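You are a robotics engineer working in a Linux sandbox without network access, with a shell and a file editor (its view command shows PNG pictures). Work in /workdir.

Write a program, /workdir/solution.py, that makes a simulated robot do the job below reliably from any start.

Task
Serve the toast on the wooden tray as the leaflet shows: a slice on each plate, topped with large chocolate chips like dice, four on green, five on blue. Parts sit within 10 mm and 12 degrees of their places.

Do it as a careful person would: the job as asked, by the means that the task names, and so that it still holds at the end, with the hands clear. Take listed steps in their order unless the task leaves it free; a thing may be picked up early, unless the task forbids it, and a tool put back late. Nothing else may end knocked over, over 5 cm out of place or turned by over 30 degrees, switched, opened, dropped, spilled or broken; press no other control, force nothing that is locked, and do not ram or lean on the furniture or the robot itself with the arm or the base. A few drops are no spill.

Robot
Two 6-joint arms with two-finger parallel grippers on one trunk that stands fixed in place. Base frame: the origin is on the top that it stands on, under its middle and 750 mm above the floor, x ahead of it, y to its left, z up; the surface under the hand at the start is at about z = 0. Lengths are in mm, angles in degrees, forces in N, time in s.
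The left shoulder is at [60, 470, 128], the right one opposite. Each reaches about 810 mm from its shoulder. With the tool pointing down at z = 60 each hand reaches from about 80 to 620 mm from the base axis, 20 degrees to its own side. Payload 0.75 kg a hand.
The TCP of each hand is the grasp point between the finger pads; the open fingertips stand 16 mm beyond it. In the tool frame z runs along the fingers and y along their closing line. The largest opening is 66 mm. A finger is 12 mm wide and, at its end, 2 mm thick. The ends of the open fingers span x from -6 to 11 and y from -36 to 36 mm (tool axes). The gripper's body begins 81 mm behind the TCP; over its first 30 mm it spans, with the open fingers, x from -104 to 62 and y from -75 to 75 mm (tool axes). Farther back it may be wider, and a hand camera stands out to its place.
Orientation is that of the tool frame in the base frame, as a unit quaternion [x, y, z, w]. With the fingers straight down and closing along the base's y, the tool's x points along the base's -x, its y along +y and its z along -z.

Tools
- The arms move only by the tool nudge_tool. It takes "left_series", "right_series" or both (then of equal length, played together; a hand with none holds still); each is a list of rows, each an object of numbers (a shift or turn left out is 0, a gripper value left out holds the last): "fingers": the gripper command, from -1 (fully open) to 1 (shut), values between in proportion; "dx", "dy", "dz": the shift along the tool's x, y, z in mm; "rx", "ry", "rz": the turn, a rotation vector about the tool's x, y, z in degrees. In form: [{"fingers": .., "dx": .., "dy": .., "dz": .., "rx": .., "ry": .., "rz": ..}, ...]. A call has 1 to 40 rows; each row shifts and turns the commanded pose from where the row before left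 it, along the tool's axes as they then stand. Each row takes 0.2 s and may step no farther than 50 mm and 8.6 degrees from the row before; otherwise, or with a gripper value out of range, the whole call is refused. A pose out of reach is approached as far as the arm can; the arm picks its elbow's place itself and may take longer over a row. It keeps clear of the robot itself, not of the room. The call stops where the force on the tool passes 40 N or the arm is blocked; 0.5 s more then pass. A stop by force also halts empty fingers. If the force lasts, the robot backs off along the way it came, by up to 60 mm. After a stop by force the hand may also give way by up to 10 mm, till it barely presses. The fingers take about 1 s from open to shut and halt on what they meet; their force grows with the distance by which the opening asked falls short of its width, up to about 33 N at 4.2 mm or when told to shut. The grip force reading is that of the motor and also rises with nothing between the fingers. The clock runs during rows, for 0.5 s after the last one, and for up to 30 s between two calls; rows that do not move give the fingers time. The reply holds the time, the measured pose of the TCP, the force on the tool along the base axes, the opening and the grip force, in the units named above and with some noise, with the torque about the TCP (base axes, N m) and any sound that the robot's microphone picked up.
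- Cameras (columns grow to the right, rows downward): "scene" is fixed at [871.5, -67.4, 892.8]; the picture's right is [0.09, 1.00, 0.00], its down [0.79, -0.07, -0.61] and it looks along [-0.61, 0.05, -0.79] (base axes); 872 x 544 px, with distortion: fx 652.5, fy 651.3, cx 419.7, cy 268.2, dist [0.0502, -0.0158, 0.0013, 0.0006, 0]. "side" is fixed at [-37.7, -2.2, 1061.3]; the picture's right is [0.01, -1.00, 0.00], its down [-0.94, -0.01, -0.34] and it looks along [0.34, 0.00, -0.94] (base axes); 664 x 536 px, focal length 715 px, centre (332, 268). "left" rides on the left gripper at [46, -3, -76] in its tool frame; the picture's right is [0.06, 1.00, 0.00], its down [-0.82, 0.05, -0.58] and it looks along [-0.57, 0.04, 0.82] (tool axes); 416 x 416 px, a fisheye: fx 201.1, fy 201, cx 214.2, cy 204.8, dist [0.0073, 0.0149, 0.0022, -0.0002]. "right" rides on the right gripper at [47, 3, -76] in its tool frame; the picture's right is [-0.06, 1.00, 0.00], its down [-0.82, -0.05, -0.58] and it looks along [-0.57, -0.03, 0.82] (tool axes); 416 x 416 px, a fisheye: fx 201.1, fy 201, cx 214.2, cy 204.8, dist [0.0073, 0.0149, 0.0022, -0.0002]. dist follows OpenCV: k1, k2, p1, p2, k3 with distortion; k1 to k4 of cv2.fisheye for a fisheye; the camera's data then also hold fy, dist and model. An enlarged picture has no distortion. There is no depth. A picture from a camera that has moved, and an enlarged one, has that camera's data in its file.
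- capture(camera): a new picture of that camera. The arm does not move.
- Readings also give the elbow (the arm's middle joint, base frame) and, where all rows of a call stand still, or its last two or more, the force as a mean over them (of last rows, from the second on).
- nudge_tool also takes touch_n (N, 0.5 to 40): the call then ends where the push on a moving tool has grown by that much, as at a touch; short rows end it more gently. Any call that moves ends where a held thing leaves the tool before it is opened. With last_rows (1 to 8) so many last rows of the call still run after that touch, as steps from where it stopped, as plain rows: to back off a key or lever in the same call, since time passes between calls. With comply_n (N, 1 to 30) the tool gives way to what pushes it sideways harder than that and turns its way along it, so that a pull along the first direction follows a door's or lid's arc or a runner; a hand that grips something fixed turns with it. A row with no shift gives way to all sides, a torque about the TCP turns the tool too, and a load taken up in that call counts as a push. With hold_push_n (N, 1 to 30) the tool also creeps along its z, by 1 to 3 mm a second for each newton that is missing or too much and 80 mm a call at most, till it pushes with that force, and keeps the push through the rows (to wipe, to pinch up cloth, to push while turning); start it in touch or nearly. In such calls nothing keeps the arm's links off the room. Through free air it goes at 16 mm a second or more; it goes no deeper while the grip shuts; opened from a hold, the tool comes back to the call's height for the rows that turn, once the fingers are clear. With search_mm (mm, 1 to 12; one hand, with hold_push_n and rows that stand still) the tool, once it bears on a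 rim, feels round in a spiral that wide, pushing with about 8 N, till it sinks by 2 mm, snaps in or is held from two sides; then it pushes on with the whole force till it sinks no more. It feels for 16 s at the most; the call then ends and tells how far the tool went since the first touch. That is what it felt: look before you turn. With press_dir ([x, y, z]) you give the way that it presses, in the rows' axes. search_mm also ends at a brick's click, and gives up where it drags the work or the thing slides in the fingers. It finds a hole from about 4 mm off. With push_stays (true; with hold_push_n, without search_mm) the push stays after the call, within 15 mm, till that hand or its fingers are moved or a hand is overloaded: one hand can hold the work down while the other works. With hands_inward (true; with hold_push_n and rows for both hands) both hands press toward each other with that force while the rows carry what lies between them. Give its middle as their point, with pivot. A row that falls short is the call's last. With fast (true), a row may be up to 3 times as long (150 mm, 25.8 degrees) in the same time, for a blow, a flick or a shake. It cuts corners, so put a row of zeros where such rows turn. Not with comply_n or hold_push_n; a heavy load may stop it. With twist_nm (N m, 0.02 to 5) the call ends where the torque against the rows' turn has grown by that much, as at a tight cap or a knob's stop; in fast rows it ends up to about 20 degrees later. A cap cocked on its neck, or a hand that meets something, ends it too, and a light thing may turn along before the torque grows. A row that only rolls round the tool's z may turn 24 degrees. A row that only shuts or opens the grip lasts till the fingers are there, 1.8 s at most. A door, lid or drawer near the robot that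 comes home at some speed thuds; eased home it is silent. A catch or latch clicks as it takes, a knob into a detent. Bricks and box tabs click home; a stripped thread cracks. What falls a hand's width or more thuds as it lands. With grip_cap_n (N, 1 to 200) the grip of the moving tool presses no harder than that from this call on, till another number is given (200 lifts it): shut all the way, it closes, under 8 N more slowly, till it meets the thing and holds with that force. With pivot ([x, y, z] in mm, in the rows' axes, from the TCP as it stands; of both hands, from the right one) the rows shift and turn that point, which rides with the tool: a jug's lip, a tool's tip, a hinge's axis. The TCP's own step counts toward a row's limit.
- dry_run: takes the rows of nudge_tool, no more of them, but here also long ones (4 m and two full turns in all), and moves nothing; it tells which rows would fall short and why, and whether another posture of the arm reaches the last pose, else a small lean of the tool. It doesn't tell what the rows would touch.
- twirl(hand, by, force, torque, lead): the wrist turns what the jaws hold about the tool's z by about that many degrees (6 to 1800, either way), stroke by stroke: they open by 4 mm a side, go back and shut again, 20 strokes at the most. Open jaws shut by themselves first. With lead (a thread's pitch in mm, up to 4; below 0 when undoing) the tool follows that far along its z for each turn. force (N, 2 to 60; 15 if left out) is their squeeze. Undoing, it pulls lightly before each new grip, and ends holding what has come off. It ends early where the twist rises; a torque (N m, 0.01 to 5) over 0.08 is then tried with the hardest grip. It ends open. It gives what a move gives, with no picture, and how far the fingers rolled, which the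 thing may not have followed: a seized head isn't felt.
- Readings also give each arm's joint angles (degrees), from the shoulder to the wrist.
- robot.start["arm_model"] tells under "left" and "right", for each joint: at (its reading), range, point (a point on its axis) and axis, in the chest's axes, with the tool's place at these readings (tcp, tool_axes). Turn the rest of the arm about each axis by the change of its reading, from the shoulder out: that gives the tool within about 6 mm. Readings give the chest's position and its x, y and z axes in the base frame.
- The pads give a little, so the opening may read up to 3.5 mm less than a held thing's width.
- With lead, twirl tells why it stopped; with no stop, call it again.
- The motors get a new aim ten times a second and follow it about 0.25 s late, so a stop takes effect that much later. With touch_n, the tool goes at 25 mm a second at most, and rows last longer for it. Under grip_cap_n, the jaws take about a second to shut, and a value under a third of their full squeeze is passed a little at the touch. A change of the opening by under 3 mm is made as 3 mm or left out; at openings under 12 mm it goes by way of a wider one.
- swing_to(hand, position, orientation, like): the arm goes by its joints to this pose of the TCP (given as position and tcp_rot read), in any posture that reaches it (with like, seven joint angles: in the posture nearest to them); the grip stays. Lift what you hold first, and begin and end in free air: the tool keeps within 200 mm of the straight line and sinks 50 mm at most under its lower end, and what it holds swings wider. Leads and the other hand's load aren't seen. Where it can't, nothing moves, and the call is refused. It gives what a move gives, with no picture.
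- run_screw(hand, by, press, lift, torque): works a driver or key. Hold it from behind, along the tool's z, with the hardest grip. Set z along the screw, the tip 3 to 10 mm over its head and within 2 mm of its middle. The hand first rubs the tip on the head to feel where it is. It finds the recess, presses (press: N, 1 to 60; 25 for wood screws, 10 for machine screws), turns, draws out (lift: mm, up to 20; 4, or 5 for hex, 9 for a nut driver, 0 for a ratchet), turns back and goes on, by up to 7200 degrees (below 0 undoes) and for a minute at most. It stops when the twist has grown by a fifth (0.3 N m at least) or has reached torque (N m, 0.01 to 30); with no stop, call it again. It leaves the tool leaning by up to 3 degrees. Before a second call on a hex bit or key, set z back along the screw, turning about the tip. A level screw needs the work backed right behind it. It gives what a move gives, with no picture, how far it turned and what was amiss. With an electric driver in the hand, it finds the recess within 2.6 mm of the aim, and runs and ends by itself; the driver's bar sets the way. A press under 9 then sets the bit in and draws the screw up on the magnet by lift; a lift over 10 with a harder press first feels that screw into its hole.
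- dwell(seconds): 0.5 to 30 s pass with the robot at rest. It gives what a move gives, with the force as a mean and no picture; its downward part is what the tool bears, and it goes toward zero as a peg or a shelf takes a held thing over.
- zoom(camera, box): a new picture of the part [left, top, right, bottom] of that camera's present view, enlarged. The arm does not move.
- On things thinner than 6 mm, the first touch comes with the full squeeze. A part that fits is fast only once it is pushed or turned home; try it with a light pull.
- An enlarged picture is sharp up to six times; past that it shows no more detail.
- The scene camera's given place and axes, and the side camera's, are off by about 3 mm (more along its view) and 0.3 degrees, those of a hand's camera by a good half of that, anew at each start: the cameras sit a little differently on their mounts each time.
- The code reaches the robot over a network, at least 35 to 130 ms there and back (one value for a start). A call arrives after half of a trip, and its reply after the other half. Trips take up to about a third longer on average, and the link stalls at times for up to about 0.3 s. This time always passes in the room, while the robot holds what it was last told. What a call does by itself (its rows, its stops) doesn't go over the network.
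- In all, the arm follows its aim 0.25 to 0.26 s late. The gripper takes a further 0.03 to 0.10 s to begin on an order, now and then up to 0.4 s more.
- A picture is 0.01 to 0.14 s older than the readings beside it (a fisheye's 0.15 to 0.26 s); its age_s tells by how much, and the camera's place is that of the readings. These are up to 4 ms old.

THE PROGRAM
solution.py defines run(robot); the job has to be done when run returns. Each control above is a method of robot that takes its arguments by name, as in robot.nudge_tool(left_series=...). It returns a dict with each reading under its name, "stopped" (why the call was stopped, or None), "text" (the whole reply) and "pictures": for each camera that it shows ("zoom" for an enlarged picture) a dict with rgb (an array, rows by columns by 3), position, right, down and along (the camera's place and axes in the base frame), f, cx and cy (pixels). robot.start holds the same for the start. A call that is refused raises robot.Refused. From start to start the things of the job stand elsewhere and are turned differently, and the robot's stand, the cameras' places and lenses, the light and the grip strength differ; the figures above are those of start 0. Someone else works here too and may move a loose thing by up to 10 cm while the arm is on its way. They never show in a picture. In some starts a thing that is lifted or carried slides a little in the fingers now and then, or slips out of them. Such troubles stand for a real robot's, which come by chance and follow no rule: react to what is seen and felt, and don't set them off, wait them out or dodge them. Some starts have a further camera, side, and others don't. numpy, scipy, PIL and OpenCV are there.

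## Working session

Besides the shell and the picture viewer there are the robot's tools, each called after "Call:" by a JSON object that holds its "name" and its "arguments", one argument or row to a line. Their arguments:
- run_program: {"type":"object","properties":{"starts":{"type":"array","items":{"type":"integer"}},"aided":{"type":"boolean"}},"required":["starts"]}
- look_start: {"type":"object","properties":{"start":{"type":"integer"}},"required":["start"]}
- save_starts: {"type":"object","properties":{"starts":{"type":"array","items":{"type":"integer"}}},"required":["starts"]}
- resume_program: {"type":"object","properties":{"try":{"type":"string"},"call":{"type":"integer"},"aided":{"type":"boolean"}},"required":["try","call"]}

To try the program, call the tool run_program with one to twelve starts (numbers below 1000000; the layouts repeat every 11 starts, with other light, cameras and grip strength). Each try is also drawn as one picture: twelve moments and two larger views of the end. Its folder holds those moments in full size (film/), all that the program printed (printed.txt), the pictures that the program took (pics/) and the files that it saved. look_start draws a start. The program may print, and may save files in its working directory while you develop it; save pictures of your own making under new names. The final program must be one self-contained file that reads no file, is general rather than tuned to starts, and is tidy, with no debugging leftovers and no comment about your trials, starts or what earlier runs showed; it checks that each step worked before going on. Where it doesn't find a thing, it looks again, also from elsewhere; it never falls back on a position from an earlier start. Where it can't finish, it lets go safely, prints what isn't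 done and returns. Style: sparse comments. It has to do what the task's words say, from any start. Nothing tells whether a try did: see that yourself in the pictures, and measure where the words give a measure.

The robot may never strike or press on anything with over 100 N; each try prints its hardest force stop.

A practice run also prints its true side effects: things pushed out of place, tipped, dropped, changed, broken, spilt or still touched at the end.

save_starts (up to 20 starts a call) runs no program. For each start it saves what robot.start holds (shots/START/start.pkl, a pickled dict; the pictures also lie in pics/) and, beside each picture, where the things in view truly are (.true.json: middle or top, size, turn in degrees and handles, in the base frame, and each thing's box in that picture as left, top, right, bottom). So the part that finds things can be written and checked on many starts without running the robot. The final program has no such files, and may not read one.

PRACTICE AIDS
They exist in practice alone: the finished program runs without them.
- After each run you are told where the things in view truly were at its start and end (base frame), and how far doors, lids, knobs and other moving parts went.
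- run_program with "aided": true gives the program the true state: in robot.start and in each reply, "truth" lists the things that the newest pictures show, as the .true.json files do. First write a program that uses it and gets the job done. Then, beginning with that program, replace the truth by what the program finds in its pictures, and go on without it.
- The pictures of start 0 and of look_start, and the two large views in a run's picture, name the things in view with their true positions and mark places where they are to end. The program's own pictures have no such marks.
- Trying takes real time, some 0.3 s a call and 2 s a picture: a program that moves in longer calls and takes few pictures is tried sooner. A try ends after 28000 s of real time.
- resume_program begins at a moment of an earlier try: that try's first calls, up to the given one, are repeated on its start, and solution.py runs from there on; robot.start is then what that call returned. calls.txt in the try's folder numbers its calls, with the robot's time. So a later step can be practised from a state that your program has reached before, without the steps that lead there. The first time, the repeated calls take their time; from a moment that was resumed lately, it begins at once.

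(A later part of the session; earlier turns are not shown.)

```bash
cd /workdir && cat src/40_arm.py
```

```text
# The arms

UPPER_ARM, FOREARM, HAND, BEND = 305.9, 300.0, 199.7, 11.31
JOINT_LOW = np.array([-165, -95, 35, -165, 14, -165])
JOINT_HIGH = np.array([165, 62, 160, 165, 120, 165])
DRIFT = np.array([0.25, 0.3, 0.4, 0.4, 0.5, 0.4])
FULLY_OPEN = 66.0
STILL = {'dx': 0.0}
TIP = np.array([4.3, 0.0, 16.0])
PINCH = TIP - [0, 0, 7]
HAND_BOXES = [((-30, -75, -111), (30, 75, -81)), ((-104, -22, -152), (-55, 22, -108)),
              ((40, -14, -95), (62, 14, -68)), ((-55, -35, -200), (40, 35, -111))]
LINK_BOXES = [((-35, -35, 130), (35, 35, UPPER_ARM + 35)), ((-35, -35, 0), (35, 35, FOREARM + 25))]


def box_points(low, high, step):
    axes = [np.linspace(a, b, int(np.ceil((b - a) / step)) + 1) for a, b in zip(low, high)]
    points = grid(*axes)
    return points[((points == low) | (points == high)).sum(1) >= 2]


HAND_POINTS = np.vstack([box_points(*box, 25) for box in HAND_BOXES])
LINK_POINTS = [box_points(*box, 70) for box in LINK_BOXES]


def finger_pair(opening, depths):
    """Corners of both fingers at these distances behind their tips."""
    finger = np.vstack([grid((-0.4 - 0.18 * d, 9 + 0.26 * d), (0, 2.3 + 0.22 * d), [TIP[2] - d])
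                        for d in depths]) + [0, opening / 2, 0]
    return [finger, finger * [1, -1, 1]]


class Arm:
    """Joint angles are those of a plain six-joint arm with the wrist bent one way only."""

    def __init__(self, robot, belief, side):
        self.robot, self.belief, self.side = robot, belief, side
        self.sign = 1 if side == 'left' else -1
        self.base = move(60, 470 * self.sign, 128)
        self.offset = belief.add([2, 1, 1.2, 4, 2.5, 3])
        self.sag = belief.add([0, 0.25, 0.4, 1.5, 1.5, 0])
        self.drift = belief.add(DRIFT)
        self.load, self.grip = None, None
        self.q = None
        self.read(robot.start)
        self.lost()
        picture = robot.start['pictures'][side]
        tool = self.links(self.q)[2]
        self.mount = inv(tool) @ camera_pose(picture)
        self.camera = Camera(belief, side, self.at() @ self.mount, [1, 1, 2, .2, .2, .2], self)

    def links(self, q):
        upper = self.base @ Rz(q[0]) @ Ry(q[1] + BEND)
        fore = upper @ move(z=UPPER_ARM) @ Ry(q[2] - BEND)
        return upper, fore, fore @ move(z=FOREARM) @ Rz(q[3]) @ Ry(q[4]) @ Rz(q[5]) @ move(z=HAND)

    def joints(self, pose):
        """Joint angles for a tool pose; out of reach they come out beyond the limits."""
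        wrist = pose[:3, 3] - HAND * pose[:3, 2] - self.base[:3, 3]
        c = (wrist @ wrist - UPPER_ARM ** 2 - FOREARM ** 2) / (2 * UPPER_ARM * FOREARM)
        elbow = math.acos(min(1.0, max(-1.0, c)))
        lean = 90 - bearing((norm(wrist[:2]), wrist[2]))
        lean -= bearing((UPPER_ARM + FOREARM * math.cos(elbow), FOREARM * math.sin(elbow)))
        elbow = math.degrees(elbow)
        M = inv(Rz(bearing(wrist)) @ Ry(lean + elbow)) @ pose
        return np.array([bearing(wrist), lean - BEND, elbow + BEND,
                         bearing(M[:, 2]), tilt(M), bearing((-M[2, 0], M[2, 1]))])

    def torques(self, q):
        """What the arm's own weight puts on each joint, in N m."""
        upper, fore, tool = self.links(q)
        shoulder, elbow, wrist = upper[:3, 3], fore[:3, 3], tool[:3, 3] - HAND * tool[:3, 2]
        hand = 0.9 * 90 * tool[:3, 2]
        lower = hand + 1.3 * (wrist - elbow)
        whole = lower + 2.1 * (elbow - shoulder)
        pitch = (fore @ Rz(q[3]))[:3, 1]
        pairs = (whole, upper[:3, 1]), (lower, upper[:3, 1]), (hand, fore[:3, 2]), (hand, pitch)
        return 0.0098 * np.array([0] + [m[0] * a[1] - m[1] * a[0] for m, a in pairs] + [0])

    def error(self, x, torques):
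        return x[self.offset] + x[self.drift] + x[self.sag] * torques

    def angles(self, x=None):
        return self.q + self.error(self.belief.x if x is None else x, self.weight)

    def at(self, x=None):
        return self.links(self.angles(x))[2]

    def states(self):
        return set(np.r_[self.offset, self.sag[1:5], self.drift])

    def boxes(self):
        upper, fore, tool = self.links(self.angles())
        half = self.opening / 2 + 15
        boxes = LINK_BOXES + HAND_BOXES + [((-20, -half, -81), (25, half, 16))]
        return list(zip([upper, fore] + [tool] * 5, boxes))

    def read(self, reply):
        pose = move(*reply[self.side + '_position'])
        pose[:3, :3] = Rotation.from_quat(reply[self.side + '_tcp_rot']).as_matrix()
        self.opening = reply[self.side + '_opening']
        self.squeeze = reply[self.side + '_gripper_force']
        self.adopt(pose)

    def adopt(self, reading):
        q = self.joints(reading)
        if self.q is not None:
            self.belief.fade(self.drift, math.exp(-norm(wrap(q - self.q)) / 70), DRIFT)
        self.q, self.weight = q, self.torques(q)

    def lag(self, q, way):
        """How far the command has to lead the joints against sag and friction."""
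        load = self.torques(q)[1]
        sag = np.array([0, -0.2 - 0.13 * load, -0.35, 0, -0.15, 0])
        return sag + way * [0.15, 0.13 + 0.083 * abs(load), 0.4, 0.1, 0.25, 0.1]

    def lost(self):
        """After a stop, the robot's commanded pose is known only roughly."""
        self.way, self.bias = np.zeros(6), np.zeros(6)
        self.aim = self.links(self.q + self.lag(self.q, self.way))[2]
        self.synced = False

    def sync(self):
        if not self.synced:
            orientation = Rotation.from_matrix(self.aim[:3, :3]).as_quat().tolist()
            try:
                self.read(self.robot.swing_to(hand=self.side, position=self.aim[:3, 3].tolist(),
                                              orientation=orientation))
                self.synced = True
            except self.robot.Refused:
                pass

    def order(self, rows, **options):
        reply = self.robot.nudge_tool(**{self.side + '_series': rows}, **options)
        self.read(reply)
        if reply['stopped']:
            self.lost()
        return reply['stopped']

    def send(self, rows):
        for i in range(0, len(rows), 40):
            if reason := self.order(rows[i:i + 40]):
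                raise Trouble(reason)

    def follow(self, path, opening=None):
        """Go through true joint angles, one row each."""
        rows, last = [], self.q
        for angles in path:
            wanted = angles - self.error(self.belief.x, self.torques(angles))
            self.way = np.clip(self.way + (wanted - last) / 0.08, -1, 1)
            aim = self.links(wanted + self.lag(wanted, self.way) + self.bias)[2]
            count = 1 + int(max(norm(untwist(inv(self.aim) @ aim).reshape(2, 3)) / [45, 8]))
            for left in range(count, 0, -1):
                step = untwist(inv(self.aim) @ aim) / left
                rows.append(dict(zip(('dx', 'dy', 'dz', 'rx', 'ry', 'rz'), step.tolist())))
                self.aim = self.aim @ twist(step)
            last = wanted
        if opening is not None:
            rows[0]['fingers'] = 1 - 2 * opening / FULLY_OPEN
        self.send(rows + [STILL])
        self.bias = np.clip(self.bias + 0.8 * (last - self.q), -2, 2)

    def line(self, start, end, step):
        """Joint angles along a straight move that eases in and out."""
        shift, spin = end[:3, 3] - start[:3, 3], untwist(inv(start) @ end)[3:]
        count = 1 + int(1.3 * max(norm(shift), 5 * norm(spin)) / step)
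        return [self.joints(move(*t * shift) @ start @ twist(np.r_[0, 0, 0, t * spin]))
                for t in eased(count)]

    def slide(self, pose, step=12, opening=None):
        self.follow(self.line(self.at(), pose, step), opening)

    def settle(self, pose, within=0.8):
        for _ in range(4):
            if norm(self.at()[:3, 3] - pose[:3, 3]) < within:
                break
            self.slide(pose)

    def arrive(self, pose, within=0.8):
        """Stop a little short first, so that friction is met the same way at the end."""
        gap = self.at()[:3, 3] - pose[:3, 3]
        if norm(gap) > 9:
            self.slide(move(*6 * unit(gap)) @ pose)
        self.slide(pose)
        self.settle(pose, within)

    def relax(self):
        """Stop leaning on whatever the hand has met."""
        self.way, self.bias = np.zeros(6), np.zeros(6)
        self.follow([self.angles()])

    def fingers(self, opening, force=None):
        options = {'grip_cap_n': force} if force else {}
        self.order([{'fingers': 1 - 2 * opening / FULLY_OPEN}, STILL], **options)

    def hold(self):
        """The force on what is between the fingers, once it has come to rest."""
        forces = []
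        while len(forces) < 3 or np.ptp(forces[-3:]) > 2 and len(forces) < 10:
            self.order([STILL])
            forces.append(self.squeeze if self.opening > 1 else 0)
        return np.mean(forces[-3:])

    def holding(self):
        return self.opening > 1 and (self.squeeze > 1 or self.hold() > 0.5)


def eased(count):
    t = np.arange(1, count + 1) / count
    return t - 0.4 * np.sin(2 * np.pi * t) / (2 * np.pi)
```

```bash
cd /workdir && cat src/50_scene.py src/60_room.py src/65_grips.py
```

```text
# What is where

class Scene:
    def __init__(self, robot):
        self.robot = robot
        self.belief = belief = Belief()
        self.left, self.right = self.arms = [Arm(robot, belief, s) for s in ('left', 'right')]
        self.fixed = [Camera(belief, name, camera_pose(picture), [2, 2, 4, .25, .25, .25])
                      for name, picture in robot.start['pictures'].items()
                      if name in ('scene', 'side')]
        self.tray = Tray(belief, 'tray')
        self.plates = {name: Plate(belief, name + ' plate') for name in PLATE_PLACES}
        self.dish = Dish(belief, 'dish')
        self.leaflet = Leaflet(belief, 'leaflet')
        self.rack = Rack(belief, 'rack')
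        self.rack.slices = [Slice(belief, 'slice') for _ in SLICE_IN_RACK]
        for toast, pose in zip(self.rack.slices, SLICE_IN_RACK):
            toast.put(pose, np.zeros(6), self.rack)
        self.things = [self.tray, self.dish, *self.plates.values(), self.leaflet, self.rack,
                       *self.rack.slices]
        self.table = Table(belief, 'table')
        self.chip = Chip(belief, 'chip')

    def other(self, arm):
        return self.left if arm is self.right else self.right

    def present(self):
        return [t for t in self.things if t.known or t.parent is self.rack and self.rack.known]

    def view(self, camera):
        time.sleep(0.25)
        picture = self.robot.capture(camera=camera.name)['pictures'][camera.name]
        if camera.parent:
            camera.parent.adopt(camera_pose(picture) @ inv(camera.parent.mount))
        return View(camera, picture)

    def robot_mask(self, view, margin=3):
        into = inv(view.camera.at())
        bodies = []
        for arm in self.arms:
            if arm is view.camera.parent:
                fingers = finger_pair(arm.opening, (0, 88)) + [grid((-30, 30), (-75, 75), (-81, -70))]
                bodies += [apply(into @ arm.at(), body) for body in fingers]
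            else:
                bodies += [apply(into @ T, grid(*zip(*box))) for T, box in arm.boxes()]
        return view.cover(bodies, margin)

    def unhidden(self, view, hidden_by):
        into = inv(view.camera.at())
        bodies = [apply(into @ t.at(), hull) for t in hidden_by for hull in t.shapes()]
        return view.inside > (view.cover(bodies, 4) | self.robot_mask(view))

    def usable(self, view, hidden_by):
        return np.float32(self.unhidden(view, hidden_by) & (view.bright > 35))

    def over(self, thing):
        return [t for t in self.things if t.known and t is not thing
                and (t.held(), t.rank) >= (thing.held(), thing.rank)]

    def beside(self, thing):
        return [t for t in self.things
                if t.known and t is not thing and not isinstance(t, thing.lies_on)]

    def sight_fingers(self, view):
        """The fingertips tell how the camera sits on its mount."""
        arm = view.camera.parent
        tips = Thing(self.belief, 'fingertips')
        tips.hulls, tips.colour = finger_pair(arm.opening, (0, 60)), 'dark'
        tips.put(arm.at(), np.zeros(6), arm)
        into = inv(view.camera.at()) @ arm.at()
        roots = view.cover([apply(into, f) for f in finger_pair(arm.opening, (50, 88))], 10)
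        self.measure(view, tips, np.float32(view.inside > roots))

    def measure(self, view, thing, usable=None):
        """Fit a thing's outline: True if it is borne out, False if not, None if out of sight."""
        belief, camera = self.belief, view.camera
        states = camera.states() | thing.states()

        def miss(x):
            return untwist(inv(pose) @ inv(camera.at(x)) @ thing.at(x))

        pose = inv(camera.at()) @ thing.at()
        spread = belief.spread(miss, states)[1] + np.diag(np.square([2, 2, 2, .7, .7, .7]))
        if usable is None:
            usable = self.usable(view, self.over(thing))
        fit = fit_outline(view, thing, pose, spread, usable)
        if fit.count < 25:
            return None
        if fit.support < 0.85 and not thing.held():
            fit = self.refit_if_moved(view, thing, fit, spread, usable)
        if fit.support < 0.55:
            return False if fit.support < 0.35 else None
        pose = fit.pose
        if belief.surprise(miss, states, fit.information) > 30:
            belief.loosen(thing.index, np.full(6, 10) if thing.held() else thing.play)
        belief.fuse(miss, states, fit.information)
        if isinstance(thing, Plate):
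            pixels = view.pixels(apply(pose, thing.marks[::10]))[None]
            hues = sample(view.green + view.warm, pixels)[sample(usable, pixels) > 0.99]
            thing.hues += hues.tolist()
        return True

    def refit_if_moved(self, view, thing, fit, spread, usable):
        free = self.usable(view, self.beside(thing))
        pose, score = search(thing, [view], [free], thing.at(), 50 if thing.parent else 130)
        if score < 0.3:
            return fit
        other = fit_outline(view, thing, inv(view.camera.at()) @ pose,
                            spread + np.diag(np.square(thing.play / 2)), usable)
        better = other.support * other.count > max(40, 1.1 * fit.support * fit.count)
        if not better or other.support < max(0.75, fit.support + 0.12):
            return fit
        thing.put(pose, thing.play, thing.parent)
        return other

    def back_in_rack(self, toast, views):
        """A slice that slips out as it is lifted stands in its slot again."""
        slot = self.rack.at() @ SLICE_IN_RACK[self.rack.slices.index(toast)]
        spread = np.diag(np.square([8, 2, 2, 1, 1, 4]))
        fits = {view: fit_outline(view, toast, inv(view.camera.at()) @ slot, spread,
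                                  self.usable(view, self.over(toast))) for view in views}
        credit = {view: (fit.support - 0.7) * fit.count for view, fit in fits.items()}
        if sum(credit.values()) > 8:
            view = max(views, key=credit.get)
            toast.put(view.camera.at() @ fits[view].pose, np.zeros(6), self.rack)
        return toast.parent is self.rack

    def find(self, thing, views):
        """Search the views for a thing, anywhere on the table."""
        if thing in self.rack.slices and self.back_in_rack(thing, views):
            return True
        if thing is self.leaflet:
            views = [v for v in views if v.camera.at()[0, 3] < self.tray.at()[0, 3] + 100]
        usable = [self.usable(view, self.beside(thing)) for view in views]
        height = 5 * thing.handled - thing.hulls[0][:, 2].min()
        middle = move(290, 0, height) @ Rz(bearing(thing.at()[:, 0]))
        pose, score = search(thing, views, usable, middle, (390, 560))
        if score > 0.45:
            thing.put(pose, thing.play + ASKEW * thing.handled)
            verdicts = [thing is self.leaflet or self.measure(view, thing) for view in views]
            thing.known = verdicts.count(True) > verdicts.count(False)
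        return thing.known

    def chips_in(self, view, surface):
        """The chips that a view shows on a surface, and a test of what it shows at all."""
        outline = surface.hulls[0]
        low, high = outline.min(0)[:2] - 12, outline.max(0)[:2] + 12
        axes = *map(np.arange, low, high), [surface.floor + 4]
        points = apply(inv(view.camera.at()) @ surface.at(), grid(*axes))
        pixels = view.pixels(points).reshape(len(axes[0]), -1, 2)
        tall = [t for t in self.over(surface) if t.held() or t.rank >= Rack.rank]
        shown = np.uint8(sample(np.float32(self.unhidden(view, tall)), pixels) > 0.99)
        shown = cv2.erode(shown, cv2.getStructuringElement(cv2.MORPH_ELLIPSE, (15, 15)))
        on_top = [t.corners(inv(surface.at()) @ t.at()) for t in self.over(surface) if not t.held()]

        def in_sight(chip):
            return within(outline, chip) and shown[tuple(np.int32(chip[:2] - low))]

        spots = dark_spots(np.log(sample(view.bright, pixels) + 8))
        found = filter(in_sight, (np.r_[low + spot, surface.floor] for spot in spots))
        return [chip for chip in found if not any(within(t, chip) for t in on_top)], in_sight

    def sight_chips(self, view, surface):
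        found, in_sight = self.chips_in(view, surface)
        surface.chips = found + [chip for chip in surface.chips if not in_sight(chip)
                                 and all(norm(chip - other) > 15 for other in found)]

    def sight_strays(self, views, surface):
        """From afar, a chip counts only if most of the views that show its place agree."""
        sightings = [self.chips_in(view, surface) for view in views]
        spots = [chip for found, _ in sightings for chip in found]
        surface.chips = []
        for spot in spots:
            same = [other for other in spots if norm(other - spot) < 12]
            chances = sum(bool(in_sight(spot)) for _, in_sight in sightings)
            if len(same) > max(1, chances / 2) and all(norm(spot - c) > 15 for c in surface.chips):
                surface.chips.append(np.mean(same, 0))

    def look(self, camera):
        view = self.view(camera)
        seen = {t: self.measure(view, t) for t in self.things if t.known and t is not self.leaflet}
        return view, seen


# Ways through the room

GROUND, KEEP_OUT = 'ground', 'keep out'
FIXTURES = [(GROUND, solid(move(z=-500), (2000, 2000, 500))),
            ('stand', solid(move(z=50), (50, 50, 50), 50)),
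            ('stand', solid(move(-20, 0, 500), (50, 32, 500), 30))]
FIXTURES += [(kind, solid(move(60, y, z), (r, r, z), r)) for y in (-470, 470) for kind, r, z in
             (('shoulder', 100, 10), ('shoulder', 75, 85), (KEEP_OUT, 130, 12), (KEEP_OUT, 100, 90))]
FIXTURES += [('wall', solid(move(y=y), (2000, 100, 2000))) for y in (-705, 780)]
SAFE_GAP = 8.0


class Room:
    """The room as an arm meets it. Its fingers and its load may touch what is named."""

    def __init__(self, scene, arm, opening, touching=(), without=(), load=None):
        self.arm = arm
        items = list(FIXTURES)
        for thing in scene.present():
            if thing.parent is not arm and thing not in without:
                items += [(thing, (thing.at() @ T, half, r)) for T, half, r in thing.solids]
        if scene.tray.known:
            items.append((GROUND, solid(scene.tray.at(), (170, 90, TRAY_FLOOR))))
        for T, (low, high) in scene.other(arm).boxes():
            items.append(('arm', solid(T @ move(*np.add(low, high) / 2),
                                       np.subtract(high, low) / 2 + 20)))
        self.into = np.array([inv(s[0]) for _, s in items])
        self.radius = np.array([[s[2]] for _, s in items])
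        self.core = np.array([s[1] for _, s in items]) - self.radius * [1, 1, 0]
        load = np.zeros((0, 3)) if load is None else load
        fingers = np.vstack(finger_pair(opening, (0, 7, 14, 21, 28, 36, 45, 60, 75)))
        self.points = np.vstack([load, fingers, HAND_POINTS])
        self.allowance = np.zeros((len(items), len(self.points) + sum(map(len, LINK_POINTS))))
        self.allowance[:, len(load):len(load) + len(fingers)] = SAFE_GAP - 1
        self.allowance[[owner in touching for owner, _ in items], :len(load) + len(fingers)] = 1e3
        self.allowance[[owner == KEEP_OUT for owner, _ in items], :len(load)] = 1e3

    def distances(self, points):
        local = points @ self.into[:, :3, :3].transpose(0, 2, 1) + self.into[:, None, :3, 3]
        x, y, z = (abs(local) - self.core[:, None]).transpose(2, 0, 1)

        def corner(a, b):
            return np.hypot(np.maximum(a, 0), np.maximum(b, 0)) + np.minimum(np.maximum(a, b), 0)

        return corner(corner(x, y) - self.radius, z)

    def clearance(self, q):
        upper, fore, tool = self.arm.links(q)
        points = np.vstack([apply(tool, self.points), apply(upper, LINK_POINTS[0]),
                            apply(fore, LINK_POINTS[1])])
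        return (self.distances(points) + self.allowance).min()

    def ease(self, *poses):
        """From 0 where a pose cannot be taken to 1 where hand and joints have room to spare."""
        angles = [self.arm.joints(pose) for pose in poses]
        bend = min(80 - np.ptp(angles, axis=0).max(), *map(joint_room, angles))
        if bend <= 0:
            return 0.0
        gap = max(0, min(map(self.clearance, angles)) - SAFE_GAP)
        return (1 - math.exp(-bend / 10)) * (1 - math.exp(-gap / 8))

    def sweep(self, start, end, step):
        """About the shoulder, changing height, reach and lean evenly."""
        arm = self.arm
        a, b = (bearing((pose - arm.base)[:3, 3]) for pose in (start, end))
        first, last = (Rz(-c) @ inv(arm.base) @ pose for c, pose in ((a, start), (b, end)))
        shift, spin = last[:3, 3] - first[:3, 3], untwist(inv(first) @ last)[3:]
        arc = np.radians(b - a) * norm(first[:2, 3] + last[:2, 3]) / 2
        count = 1 + int(max(np.hypot(arc, norm(shift)), 5 * (norm(spin) + abs(b - a))) / step)
        return [arm.joints(arm.base @ Rz(a + t * (b - a)) @ move(*t * shift) @ first
                           @ twist(np.r_[0, 0, 0, t * spin])) for t in eased(count)]

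    def unwind(self, start, end, step):
        a, b = self.arm.joints(start), self.arm.joints(end)
        count = 1 + int(norm((b - a) * [9, 7, 7, 5, 5, 5]) / step)
        return [a + t * (b - a) for t in eased(count)]

    def detour(self, via, start, end, step):
        return self.unwind(start, via, step) + self.unwind(via, end, step)

    def route(self, start, end, step):
        """The lowest clear way: up, across and down."""
        arm = self.arm
        ends = [arm.joints(start), arm.joints(end)]
        gaps = [min(SAFE_GAP, self.clearance(q) - 1) for q in ends]
        bend = min(0, *map(joint_room, ends)) - 3
        ways = list(itertools.product((0, 70, 110, 160, 220, 280, 340), (self.sweep, self.unwind)))
        for height, q, roll, fold in itertools.product((0, 140), ends, ends, (-20, 10, -50)):
            via = arm.links(np.r_[q[0], fold, 70 - fold, roll[3:]])[2]
            ways.append((height, functools.partial(self.detour, via)))
        best, most = None, -12
        for height, across in ways:
            a, b = (move(z=max(0, height - pose[2, 3])) @ pose for pose in (start, end))
            legs = [arm.line(start, a, step), across(a, b, step), arm.line(b, end, step)]
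            path = sum(legs, [])
            jump = abs(np.diff(ends[:1] + path, axis=0)).max()
            if min(map(joint_room, path)) < bend or jump > 25:
                continue
            spare = min(gain * (self.clearance(q) - gap) for leg, gap, gain in
                        zip(legs, (gaps[0], 20, gaps[1]), (3, 1, 3)) for q in leg)
            if spare >= 0:
                return path
            if spare > most:
                best, most = path, spare
        return best


def joint_room(q):
    return min((q - JOINT_LOW).min(), (JOINT_HIGH - q).min())


# Grips: tool poses in the frame of what is gripped

RIM_OPENING = 18.0
PUSH_OPENING = 34.0
CHIP_OPENING = 25.0
SOFT_OPENINGS = [SLICE_THICKNESS - squeeze for squeeze in (0.6, 0.6, 0.9, 1.3, 1.8, 2.4, 3)]


def aimed(position, heading, lean=0.0, roll=0.0):
    """A tool pose that points down, leaning toward a heading."""
    return move(*position) @ Rz(heading) @ Ry(180 - lean) @ Rz(roll)


def up(pose, height):
    return move(z=height) @ pose


def back(pose, distance):
    return pose @ move(z=-distance)


def about(point, spin):
    return move(*point) @ twist(np.r_[0, 0, 0, spin]) @ move(*-point)


def rim_grip(roll):
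    """One finger under a plate's rim and one on it."""
    return aimed((-PLATE_RADIUS, 0, PLATE_RIM), 0, 45) @ move(-4.5, 0, 14) @ Rz(roll) @ move(*-TIP)


def chip_grip(lean):
    return aimed((0, 0, 2.5 + lean / 36), 0, lean) @ move(-lean / 8) @ move(*-TIP)


def to_edge(way):
    """A pose in a slice's frame, moved along its y to the slice's edge."""
    steps = [way @ move(y=r) for r in np.arange(0, 70, 0.5)]
    return [pose for pose in steps if within(SLICE_OUTLINE, pose[:, 3])][-1]


def face_grip(side, roll):
    """A finger on each face of a slice, coming from its round end (side 0) or from beside it."""
    return to_edge(move(y=15) @ Rz(-side)) @ move(y=-22) @ Rx(90) @ Rz(roll) @ move(*-TIP)


def edge_touch(side, lean, roll):
    """Both fingertips, set PUSH_OPENING apart, against one edge of a slice."""
    way = move(y=-6) @ Rz(side)
    a, b = (to_edge(way @ move(x=s * PUSH_OPENING / 2))[:3, 3] for s in (-1, 1))
    outward = unit(np.cross([0, 0, 1], b - a))
    middle = (a + b) / 2 + 8 * outward + [0, 0, 1]
    return aimed(middle, bearing(-outward), lean, roll) @ move(*-TIP), outward


def rim_touch(side, lean, roll):
    """Both open fingertips against a plate's rim, just above the tray's wall."""
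    outward = Rz(side)[:3, 1]
    middle = (math.sqrt(PLATE_RADIUS ** 2 - (FULLY_OPEN / 2) ** 2) + 6) * outward + [0, 0, 14]
    return aimed(middle, bearing(-outward), lean, roll) @ move(*-TIP), outward


def laying(grip, slope):
    """Tool poses that lay a slice down at the origin.

    It is stood on its far edge. The open lower finger then lets the near edge down, turned so
    steep that it does not drag the slice as it leaves. Stood on a side, a slice rolls a little
    toward its round end.
    """
    edges = np.array([(1.0, 0, 0), (-1, 0, 0), (0, 1, 0), (0, -1, 0)])
    near = edges[np.argmin(edges @ grip[:3, 2])]
    axis, under = np.cross(near, [0, 0, 1]), [0, 0, -SLICE_THICKNESS / 2]
    tip = apply(grip, TIP) * [1, 1, 0]
    foot = near * (SLICE_OUTLINE @ near[:2]).min() + under
    edge = to_edge(move(*tip) @ Rz(bearing(near) - 90))[:3, 3]
    opened = up(grip, (FULLY_OPEN - SLICE_THICKNESS) / 2)

    def propping(angle, steepness, overlap):
        return (about(foot, angle * axis) @ about(edge + under, (steepness - angle) * axis)
                @ move(*edge - tip - overlap * near) @ opened)

    steep = propping(17, 77, 13)
    poses = [about(foot, slope * axis) @ grip, propping(slope - 17, 62, 16), steep,
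             move(*10 * near) @ steep]
    return [move(*-2 * near - [0, 4 * abs(near[0]), 0]) @ pose for pose in poses]
```

```bash
cd /workdir && cat src/70_job.py
```

```text
# The job

# For the left hand; the right one mirrors them.
REST = ((300, 440, 300), 0, 0)
LOOKOUTS = [((240, 250, 330), -70, 0), ((200, 200, 330), -25, 32), ((330, 360, 330), -20, 0),
            ((90, 230, 330), -85, 0), ((350, 200, 300), -45, 15)]
TOLERANCE, TURN_TOLERANCE = 10.0, 12.0
ATTEMPTS = 7

# A way to pick or place: how easy it is, tool poses in free air before and after, and its terms.
Option = collections.namedtuple('Option', 'ease before after terms')
Goal = collections.namedtuple('Goal', 'text miss limit step')
Plan = collections.namedtuple('Plan', 'merit arm pick place', defaults=(0.0, None, None, None))


def best(plans):
    return max(plans, key=lambda plan: plan.merit, default=Plan())


class Hands(Scene):
    """Moving, looking and holding, whatever the thing."""

    def go(self, arm, pose, opening=None):
        arm.sync()
        load = arm.load.corners(inv(arm.at()) @ arm.load.at()) if arm.load else None
        room = Room(self, arm, max(arm.opening, opening or 0), load=load)
        path = room.route(arm.at(), pose, 16 if arm.load else 26)
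        if path is None:
            raise Trouble(f'the {arm.side} arm has no clear way')
        arm.follow(path, opening)

    def station(self, spot, arms=None):
        (x, y, z), heading, lean = spot
        for arm in sorted(arms or self.arms, key=lambda arm: arm.sign * arm.at()[1, 3]):
            pose = aimed((x, y * arm.sign, z), heading * arm.sign, lean)
            if not arm.load and norm(untwist(inv(pose) @ arm.at())) > 25:
                self.go(arm, pose, FULLY_OPEN)

    def tour(self):
        """What all cameras show from one lookout after another."""
        for spot in LOOKOUTS:
            with contextlib.suppress(Trouble):
                self.station(spot)
            yield zip(*map(self.look, self.fixed + [arm.camera for arm in self.arms]))

    def survey(self):
        """Look till every thing has been seen."""
        unseen = [t for t in self.things if t.parent is not self.rack and not t.held()]
        needless = [self.leaflet] + [self.rack] * (not self.rack.filled())
        unseen = [t for t in unseen if not (t.known and t in needless)]
        for count, (views, verdicts) in enumerate(self.tour()):
            for thing in list(unseen):
                verdict = [seen.get(thing) for seen in verdicts]
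                if not any(verdict) and False in verdict:
                    thing.known = False
                ready = not thing.known and (count or thing.rank < Rack.rank)
                if any(verdict) or ready and self.find(thing, views):
                    unseen.remove(thing)
            if not unseen:
                return
        missing = [thing.name for thing in unseen if not thing.known and thing not in needless]
        if missing:
            raise Trouble('not found: ' + ', '.join(missing))

    def see(self, camera, *needed):
        """Look, and make sure that the needed things are there and nothing has been moved."""
        before = {t: t.at() for t in self.things if t.known and not t.held()}
        view, seen = self.look(camera)
        for thing, pose in before.items():
            if norm((thing.at() - pose)[:3, 3]) > 15:
                raise Trouble(f'the {thing.name} has moved')
        for thing in needed:
            if not seen.get(thing, True):
                raise Trouble(f'the {thing.name} is not where it was')
        return view

    def inspect(self, arm, surface):
        """Look at a thing and the chips on it from straight above."""
        arm.slide(up(arm.at(), max(0, 80 - arm.at()[2, 3])))
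        room, middle = Room(self, arm, FULLY_OPEN), surface.at()[:3, 3]
        heading = bearing(middle - arm.base[:3, 3])
        poses = {lean: aimed(middle, heading, lean) @ move(-25, 0, -100) for lean in (0, 10, 20, 30)}
        self.go(arm, poses[max(poses, key=lambda k: room.ease(poses[k]) * (60 - k))], FULLY_OPEN)
        view, seen = self.look(arm.camera)
        if not seen.get(surface):
            raise Trouble(f'the {surface.name} is not where it should be')
        self.sight_chips(view, surface)

    def transfer(self, arm, thing, picks, places):
        """The best pair of a pick and a place that clear ways lead to."""
        def merit(pair):
            way = arm.joints(pair[0].after) - arm.joints(pair[1].before)
            return pair[0].ease * pair[1].ease * math.exp(-norm(way) / 600)

        pairs = [(a, b) for a in picks if a.ease for b in places if b.ease]
        pairs.sort(key=merit)
        for _ in range(10):
            if not pairs:
                break
            pick, place = pairs.pop()
            loaded = Room(self, arm, 15, without=[thing], load=thing.corners(inv(pick.terms)))
            if not arm.load and not Room(self, arm, FULLY_OPEN).route(arm.at(), pick.before, 40):
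                pairs = [pair for pair in pairs if pair[0] is not pick]
            elif loaded.route(pick.after, place.before, 40):
                return Plan(merit((pick, place)), arm, pick, place)
        return Plan()

    def approach(self, thing, planner, opening):
        self.station(REST)
        plan = planner()
        if not plan.merit:
            raise Trouble(f'the {thing.name} cannot be reached')
        self.go(plan.arm, plan.pick.before, opening)
        return plan.arm, plan.pick.terms

    def pinch(self, arm, thing, widths, openings=(0,), force=200):
        """Shut to one opening after another till the thing is held."""
        wide = arm.opening
        for opening in openings:
            arm.fingers(opening, force)
            if arm.hold() > 0.7 and widths[0] < arm.opening < widths[1]:
                arm.load, thing.handled = thing, True
                return
            arm.fingers(wide)
        raise Trouble(f'the fingers missed the {thing.name}')

    def lift(self, arm, height):
        arm.slide(up(arm.at(), height), 8)
        if not arm.holding():
            raise Trouble(f'the {arm.load.name} has not come along')

    def carry(self, arm, places):
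        """Take the load to the best of the places."""
        held = Option(1.0, arm.at(), arm.at(), inv(arm.load.at()) @ arm.at())
        plan = self.transfer(arm, arm.load, [held], places)
        if not plan.merit:
            raise Trouble(f'the {arm.load.name} cannot be brought to its place')
        self.go(arm, plan.place.before)
        if not arm.holding():
            raise Trouble(f'the {arm.load.name} has slipped out')
        return plan.place.terms

    def push(self, thing, place, touches, sides, opening, support):
        """Push a thing on the tray to its place, from the side where that gains most."""
        place = inv(self.tray.at()) @ place
        tips = TIP + np.outer([-1, 1], [0, opening / 2, 0])

        def stroke(touch, outward):
            return thing.at() @ move(*5 * outward) @ touch, self.tray.at() @ place @ touch

        def plans():
            for arm in self.arms:
                room = Room(self, arm, opening, (GROUND, support, thing))
                for side, lean, roll in itertools.product(sides, (-20, 0, 12, 25, 40), (0, 180)):
                    touch, outward = touches(side, lean, roll)
                    start, end = stroke(touch, outward)
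                    ways = apply(touch, tips) - apply(inv(thing.at()) @ end, tips)
                    ease = room.ease(start, end, up(start, 50)) * (1 - abs(lean - 10) / 60)
                    yield Plan(max(0, *ways @ outward) * ease ** 0.3, arm,
                               Option(ease, up(start, 50), None, (touch, outward)))

        arm, terms = self.approach(thing, lambda: best(plans()), opening)
        self.see(arm.camera, thing)
        start, end = stroke(*terms)
        arm.arrive(up(start, 12), 1.5)
        arm.slide(up(start, 2), 6)
        arm.slide(end, 3)
        arm.slide(up(move(*4 * thing.at()[:3, :3] @ terms[1]) @ arm.at(), 4), 6)
        pushed = untwist(inv(thing.at()) @ self.tray.at() @ place)
        thing.put(thing.at() @ twist(0.7 * pushed), thing.play, self.tray)
        self.inspect(arm, thing)

    def release(self, arm):
        """Open the fingers where they are; what they held has to be found anew."""
        arm.fingers(min(FULLY_OPEN, arm.opening + 14))
        if arm.load:
            arm.load.put(arm.load.at(), np.zeros(6))
            arm.load.known, arm.load = False, None

    def withdraw(self, arm):
        """Get a hand away from the things after a step was broken off."""
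        if (arm.hold() < 0.5 or not arm.load) and arm.opening < 17:
            self.release(arm)
        room = Room(self, arm, arm.opening)
        for distance, height in ((0 if arm.load else 30, 0), (0, 40), (0, 40)):
            pose = up(back(arm.at(), distance), height)
            if room.clearance(arm.angles()) > 60:
                break
            if joint_room(arm.joints(pose)) > -5:
                arm.slide(pose, 8)
            else:
                arm.follow([arm.angles() - [0, rise, 0, 0, 0, 0] for rise in range(1, 6)])

    def let_go(self, arm):
        """Set a load down on whatever is below it."""
        if arm.load:
            room = Room(self, arm, arm.opening, load=arm.load.corners(inv(arm.at()) @ arm.load.at()))
            poses = [up(arm.at(), -depth) for depth in range(0, 600, 3)]
            arm.slide(next(pose for pose in poses if room.clearance(arm.joints(pose)) < 3), 6)
            self.release(arm)
        self.withdraw(arm)


class Job(Hands):
    def __init__(self, robot):
        super().__init__(robot)
        self.end = 0
        self.served = {}
        self.attempts = collections.Counter()
        self.accepted = set()

    # Plates

    def plate_place(self, name):
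        return self.tray.at() @ Rz(self.end) @ move(PLATE_PLACES[name], 0, TRAY_FLOOR)

    def plate_miss(self, name):
        plate = self.plates[name]
        if not plate.known or plate.held():
            return math.inf
        off = inv(self.plate_place(name)) @ plate.at()
        return max(norm(off[:3, 3]) / TOLERANCE, tilt(off) / TURN_TOLERANCE)

    def rim_options(self, arm, plate, pose, grip):
        room = Room(self, arm, RIM_OPENING, touching=(GROUND, plate), without=[plate])
        options = []
        for heading in range(0, 360, 10):
            tool = pose @ Rz(heading) @ grip
            ease = room.ease(tool, back(tool, 15), up(tool, 55), up(back(tool, 45), 70))
            options.append(Option(ease, up(back(tool, 45), 70), up(tool, 55), Rz(heading) @ grip))
        return options

    def plate_places(self, arm, name, grip):
        options = self.rim_options(arm, self.plates[name], self.plate_place(name), grip)
        return [option._replace(before=option.after) for option in options]

    def plan_plate(self, name):
        plate = self.plates[name]
        return best(self.transfer(arm, plate, self.rim_options(arm, plate, plate.at(), grip),
                                  self.plate_places(arm, name, grip))
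                    for arm in self.arms for grip in map(rim_grip, (90, -90)))

    def pick_plate(self, name):
        plate = self.plates[name]
        arm, grip = self.approach(plate, lambda: self.plan_plate(name), RIM_OPENING)
        self.see(arm.camera, plate)
        arm.slide(back(plate.at() @ grip, 40))
        arm.arrive(back(plate.at() @ grip, 24), 1.5)
        self.see(arm.camera, plate)
        arm.slide(back(plate.at() @ grip, 17))
        arm.arrive(plate.at() @ grip, 3)
        self.pinch(arm, plate, (1, 8))
        droop = about(apply(arm.at(), PINCH), 11 * unit(np.cross([0, 0, 1], arm.at()[:3, 2])))
        plate.put(droop @ plate.at(), [3, 3, 6, 4, 4, 0], arm)
        arm.grip = grip
        self.lift(arm, 55)
        self.see(arm.camera, plate)

    def lay_plate(self, name):
        plate = self.plates[name]
        arm = plate.parent
        grip = self.carry(arm, self.plate_places(arm, name, arm.grip))
        for camera in self.fixed:
            self.see(camera)
        self.belief.loosen(plate.index, [4, 4, 4, 3, 3, 0])
        self.see(arm.camera, plate)
        droop = tilt(plate.at()) * unit(np.cross(plate.at()[:3, 2], [0, 0, 1]))
        level = about(apply(arm.at(), PINCH), droop) @ plate.at()
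        slip = (level - arm.at() @ inv(grip))[:2, 3]
        tool = move(*-slip * (norm(slip) > 8)) @ self.plate_place(name) @ grip
        arm.settle(up(tool, 45), 1.5)
        arm.arrive(up(tool, 2), 2)
        arm.relax()
        arm.fingers(16)
        arm.load = None
        plate.put(self.plate_place(name), [6, 6, 0.5, 0.3, 0.3, 0], self.tray)
        arm.slide(up(back(arm.at(), 2), 4), opening=28)
        arm.slide(back(arm.at(), 40), 8)
        arm.slide(up(arm.at(), 60))
        self.see(arm.camera, plate)

    def set_plate(self, name):
        plate = self.plates[name]
        if self.plate_miss(name) < (6 if name in self.served else 2):
            place = move(*self.plate_place(name)[:3, 3]) @ Rz(bearing(plate.at()[:, 0]))
            side = bearing((inv(place) @ plate.at())[:, 3]) - 90
            self.push(plate, place, rim_touch, [side], FULLY_OPEN, self.tray)
        else:
            if not plate.held():
                self.pick_plate(name)
            self.lay_plate(name)

    # Slices

    def slice_place(self, name):
        """The middle of the plate as it stands, a little toward its place on the tray."""
        off = (self.plates[name].at() - self.plate_place(name))[:2, 3]
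        return move(*off - at_most(3, 0.4 * off), SLICE_ON_PLATE) @ self.plate_place(name)

    def slice_miss(self, name):
        toast = self.served.get(name)
        if not toast or not toast.known or toast.held():
            return math.inf
        off = untwist(inv(up(self.plate_place(name), SLICE_ON_PLATE)) @ toast.at())
        on_plate = norm((toast.at() - self.plates[name].at())[:2, 3])
        return max(norm(off[:3]) / TOLERANCE, on_plate / TOLERANCE, norm(off[3:]) / TURN_TOLERANCE)

    def slice_places(self, arm, name, toast, grip):
        narrow, wide = (Room(self, arm, opening, (GROUND, self.plates[name]), [toast])
                        for opening in (15, FULLY_OPEN))
        options = []
        for face, slope in itertools.product((0, 180), (37, 45, 53)):
            stood, *open_poses = [self.slice_place(name) @ pose
                                  for pose in laying(Ry(face) @ grip, slope)]
            ease = min(narrow.ease(stood, up(stood, 40)), wide.ease(stood, *open_poses))
            options.append(Option(ease * (1.3 - slope / 100), up(stood, 40), None, (face, slope)))
        return options

    def plan_slice(self, name, toast):
        plans = []
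        for arm in self.arms:
            room = Room(self, arm, 30, without=[toast])
            for side, roll in itertools.product(range(-90, 91, 15), (0, 180)):
                grip = face_grip(side, roll)
                tool = toast.at() @ grip
                ease = room.ease(tool, back(tool, 70), up(tool, 60))
                ease *= math.cos(math.radians(wrap(4 * side) / 4)) ** 3
                if ease:
                    pick = Option(ease, back(tool, 70), up(tool, 60), grip)
                    places = self.slice_places(arm, name, toast, grip)
                    plans.append(self.transfer(arm, toast, [pick], places))
        return best(plans)

    def pick_slice(self, name, slices):
        self.station(REST)
        plans = {toast: self.plan_slice(name, toast) for toast in slices}
        toast = max(plans, key=lambda t: plans[t].merit)
        arm, grip = self.approach(toast, lambda: plans[toast], 30)
        landmark = toast if toast.known else self.rack
        self.see(arm.camera, landmark)
        arm.arrive(back(toast.at() @ grip, 32), 2)
        self.see(arm.camera, landmark)
        arm.arrive(toast.at() @ grip, 1)
        self.pinch(arm, toast, (8, 14), SOFT_OPENINGS)
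        toast.put(toast.at(), [2, 2, 1, 2, 2, 2], arm)
        toast.known, self.served[name] = True, toast
        self.lift(arm, 60)

    def lay_slice(self, name):
        toast = self.served[name]
        arm = toast.parent
        face, slope = self.carry(arm, self.slice_places(arm, name, toast, inv(toast.at()) @ arm.at()))
        toast.put(toast.at() @ Ry(face), [4, 4, 1, 1.5, 1.5, 4], arm)
        for camera in [arm.camera] + self.fixed:
            self.see(camera)
        stood, *open_poses = [self.slice_place(name) @ pose
                              for pose in laying(inv(toast.at()) @ arm.at(), slope)]
        arm.arrive(up(stood, 3), 2)
        arm.fingers(22)
        arm.load = None
        toast.put(self.slice_place(name), toast.play, self.tray)
        arm.fingers(FULLY_OPEN)
        for pose in open_poses:
            arm.slide(pose, 6)
        self.inspect(arm, toast)

    def set_slice(self, name):
        toast = self.served.get(name)
        if self.slice_miss(name) < 4:
            self.push(toast, self.slice_place(name), edge_touch, range(0, 360, 90), PUSH_OPENING,
                      self.plates[name])
        else:
            if not toast or not toast.held():
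                self.pick_slice(name, [toast] if toast else self.rack.filled())
            self.lay_slice(name)

    def check_slices(self):
        for toast in self.served.values():
            self.inspect(self.chip_arm(), toast)

    # Chips

    def chip_arm(self):
        """The arm by the dish, with the other one out of its way."""
        arm = min(self.arms, key=lambda arm: norm((arm.base - self.dish.at())[:3, 3]))
        self.station(REST, [self.other(arm)])
        return arm

    def chip_place(self, name, spot):
        """In the slice's frame: between the place on the tray and the one on the slice."""
        planned = apply(inv(self.served[name].at()) @ self.plate_place(name), (*spot, SLICE_ON_PLATE))
        return np.r_[spot + at_most(4, (planned[:2] - spot) / 2), Slice.floor]

    def chip_miss(self, name, spot):
        if self.slice_miss(name) == math.inf:
            return math.inf
        misses = [norm(chip - self.chip_place(name, spot)) for chip in self.served[name].chips]
        return min(misses, default=math.inf) / TOLERANCE

    def spare_chips(self, name, spot):
        """Chips that hold no other place, stray ones first."""
        for surface in [*self.served.values(), *self.plates.values(), self.tray, self.table, self.dish]:
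            taken = [self.chip_place(n, s) for n, toast in self.served.items() if toast is surface
                     for s in CHIP_PLACES[n] if (n, s) != (name, spot)]
            for chip in surface.chips:
                if all(norm(chip - place) > TOLERANCE for place in taken):
                    yield surface, chip

    def chip_options(self, arm, surface, point, grip):
        room = Room(self, arm, CHIP_OPENING, (GROUND, surface))
        others = [apply(surface.at(), chip) for chip in surface.chips if norm(chip - point) > 3]
        point = apply(surface.at(), point)
        options = []
        for heading in range(0, 360, 15):
            tool = move(*point) @ Rz(heading) @ grip
            tips = apply(tool, np.vstack(finger_pair(CHIP_OPENING, [5])))
            gap = min([norm(tips - other).min() for other in others] + [16])
            ease = room.ease(up(tool, 5), up(tool, 45)) * max(0.01, gap / 8 - 1)
            options.append(Option(ease, up(tool, 45), up(tool, 45), Rz(heading) @ grip))
        return options

    def plan_chip(self, source, target):
        plans = []
        for arm, lean in itertools.product(self.arms, (0, 12, 24, 36)):
            grip = chip_grip(lean)
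            picks, places = (self.chip_options(arm, *spot, grip) for spot in (source, target))
            plan = self.transfer(arm, self.chip, picks, places)
            plans.append(plan._replace(merit=plan.merit * (1 - lean / 50) ** 2))
        return best(plans)

    def hunt_chips(self, name, spot):
        self.check_slices()
        tour = self.tour()
        while not any(self.spare_chips(name, spot)) and (sight := next(tour, None)):
            views, _ = sight
            for surface in [*self.plates.values(), self.tray, self.table, self.dish]:
                self.sight_strays(views, surface)
        self.station(REST)

    def pick_chip(self, name, spot):
        arm = self.chip_arm()
        if not any(self.spare_chips(name, spot)):
            self.inspect(arm, self.dish)
        if not any(self.spare_chips(name, spot)):
            self.hunt_chips(name, spot)
        surface, chip = next(self.spare_chips(name, spot), (None, None))
        if not surface:
            raise Trouble('no spare chip is to be seen')
        plan = self.plan_chip((surface, chip), (self.served[name], self.chip_place(name, spot)))
        if not plan.merit:
            raise Trouble('the chip cannot be reached')
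        arm, grip = plan.arm, plan.pick.terms
        self.station(REST, [self.other(arm)])
        self.go(arm, plan.pick.before, CHIP_OPENING)
        self.sight_chips(self.see(arm.camera, surface), surface)
        surface.chips.sort(key=lambda other: norm(other - chip))
        if not surface.chips or norm(surface.chips[0] - chip) > 12:
            raise Trouble('the chip is not where it was')
        foot = move(*apply(surface.at(), surface.chips.pop(0)))
        arm.arrive(up(foot @ grip, 12), 1.2)
        arm.arrive(foot @ grip, 1.5)
        arm.relax()
        self.pinch(arm, self.chip, (9, 19), force=6)
        self.chip.put(foot, np.zeros(6), arm)
        arm.grip = grip
        self.lift(arm, 45)

    def set_chip(self, name, spot):
        if not self.chip.held():
            self.pick_chip(name, spot)
        arm, toast = self.chip.parent, self.served[name]
        grip = self.carry(arm, self.chip_options(arm, toast, self.chip_place(name, spot), arm.grip))
        self.see(arm.camera, toast)
        tool = move(*apply(toast.at(), self.chip_place(name, spot))) @ grip
        arm.arrive(up(tool, 9), 1.2)
        arm.slide(up(tool, 1), 6)
        arm.fingers(CHIP_OPENING)
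        arm.load = None
        self.chip.put(tool, np.zeros(6))
        self.inspect(arm, toast)

    # The whole

    def end_merit(self, end):
        """How well the arms can serve with the tray taken this way round; its ends are alike."""
        self.end = end
        standing = {name: plate.rest for name, plate in self.plates.items()}
        merits = []
        for name, plate in self.plates.items():
            merits.append(self.plan_plate(name).merit)
            plate.rest = self.plate_place(name) @ inv(plate.at()) @ plate.rest
        merits += [best(self.plan_slice(name, t) for t in self.rack.slices).merit for name in standing]
        for name, plate in self.plates.items():
            plate.rest = standing[name]
        as_pictured = self.plate_place('green')[0, 1] > 0.7
        return min(merits) * (3 if as_pictured else 1)

    def goals(self):
        """What is to be done, in the leaflet's order."""
        for name in PLATE_PLACES:
            yield Goal(f'{name} plate on the tray', self.plate_miss(name), 0.3,
                       functools.partial(self.set_plate, name))
        for name in PLATE_PLACES:
            yield Goal(f'slice on the {name} plate', self.slice_miss(name), 0.6,
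                       functools.partial(self.set_slice, name))
        for name, spots in CHIP_PLACES.items():
            for number, spot in enumerate(spots, 1):
                yield Goal(f'chip {number} on {name}', self.chip_miss(name, spot), 0.6,
                           functools.partial(self.set_chip, name, spot))

    def next_goal(self):
        """A part is held to well under the tolerance at first, and less strictly with each attempt."""
        for goal in self.goals():
            limit = 1 if goal.text in self.accepted else goal.limit + 0.1 * self.attempts[goal.text]
            if goal.miss > min(0.9, limit):
                self.accepted.discard(goal.text)
                return goal
            self.accepted.add(goal.text)
        return None

    def prepare(self):
        for arm in self.arms:
            self.sight_fingers(self.view(arm.camera))
        self.survey()
        blue, green = sorted(self.plates.values(), key=lambda plate: np.median(plate.hues))
        self.plates = {'green': green, 'blue': blue}
        for name, plate in self.plates.items():
            plate.name = name + ' plate'
        self.station(REST)
        self.end = max((0, 180), key=self.end_merit)

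    def work(self):
        goal = self.next_goal()
        while goal:
            self.attempts[goal.text] += 1
            if self.attempts[goal.text] > ATTEMPTS:
                raise Trouble(f'no success with: {goal.text}')
            try:
                goal.step()
            except (Trouble, self.robot.Refused) as trouble:
                print(f'{goal.text}: {trouble}; looking again')
                for arm in self.arms:
                    with contextlib.suppress(Trouble):
                        self.withdraw(arm)
                self.survey()
            if not any(arm.load for arm in self.arms):
                goal = self.next_goal()

    def serve(self):
        self.prepare()
        while self.next_goal():
            self.work()
            self.check_slices()


def run(robot):
    job = Job(robot)
    try:
        job.serve()
    except (Trouble, robot.Refused) as trouble:
        print(f'Stopped: {trouble}')
    for arm in job.arms:
        with contextlib.suppress(Trouble, robot.Refused):
            job.let_go(arm)
            job.station(REST, [arm])
    undone = [goal.text for goal in job.goals() if goal.miss > 1]
    print('Not done: ' + ', '.join(undone) if undone else 'The toast is served.')
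```

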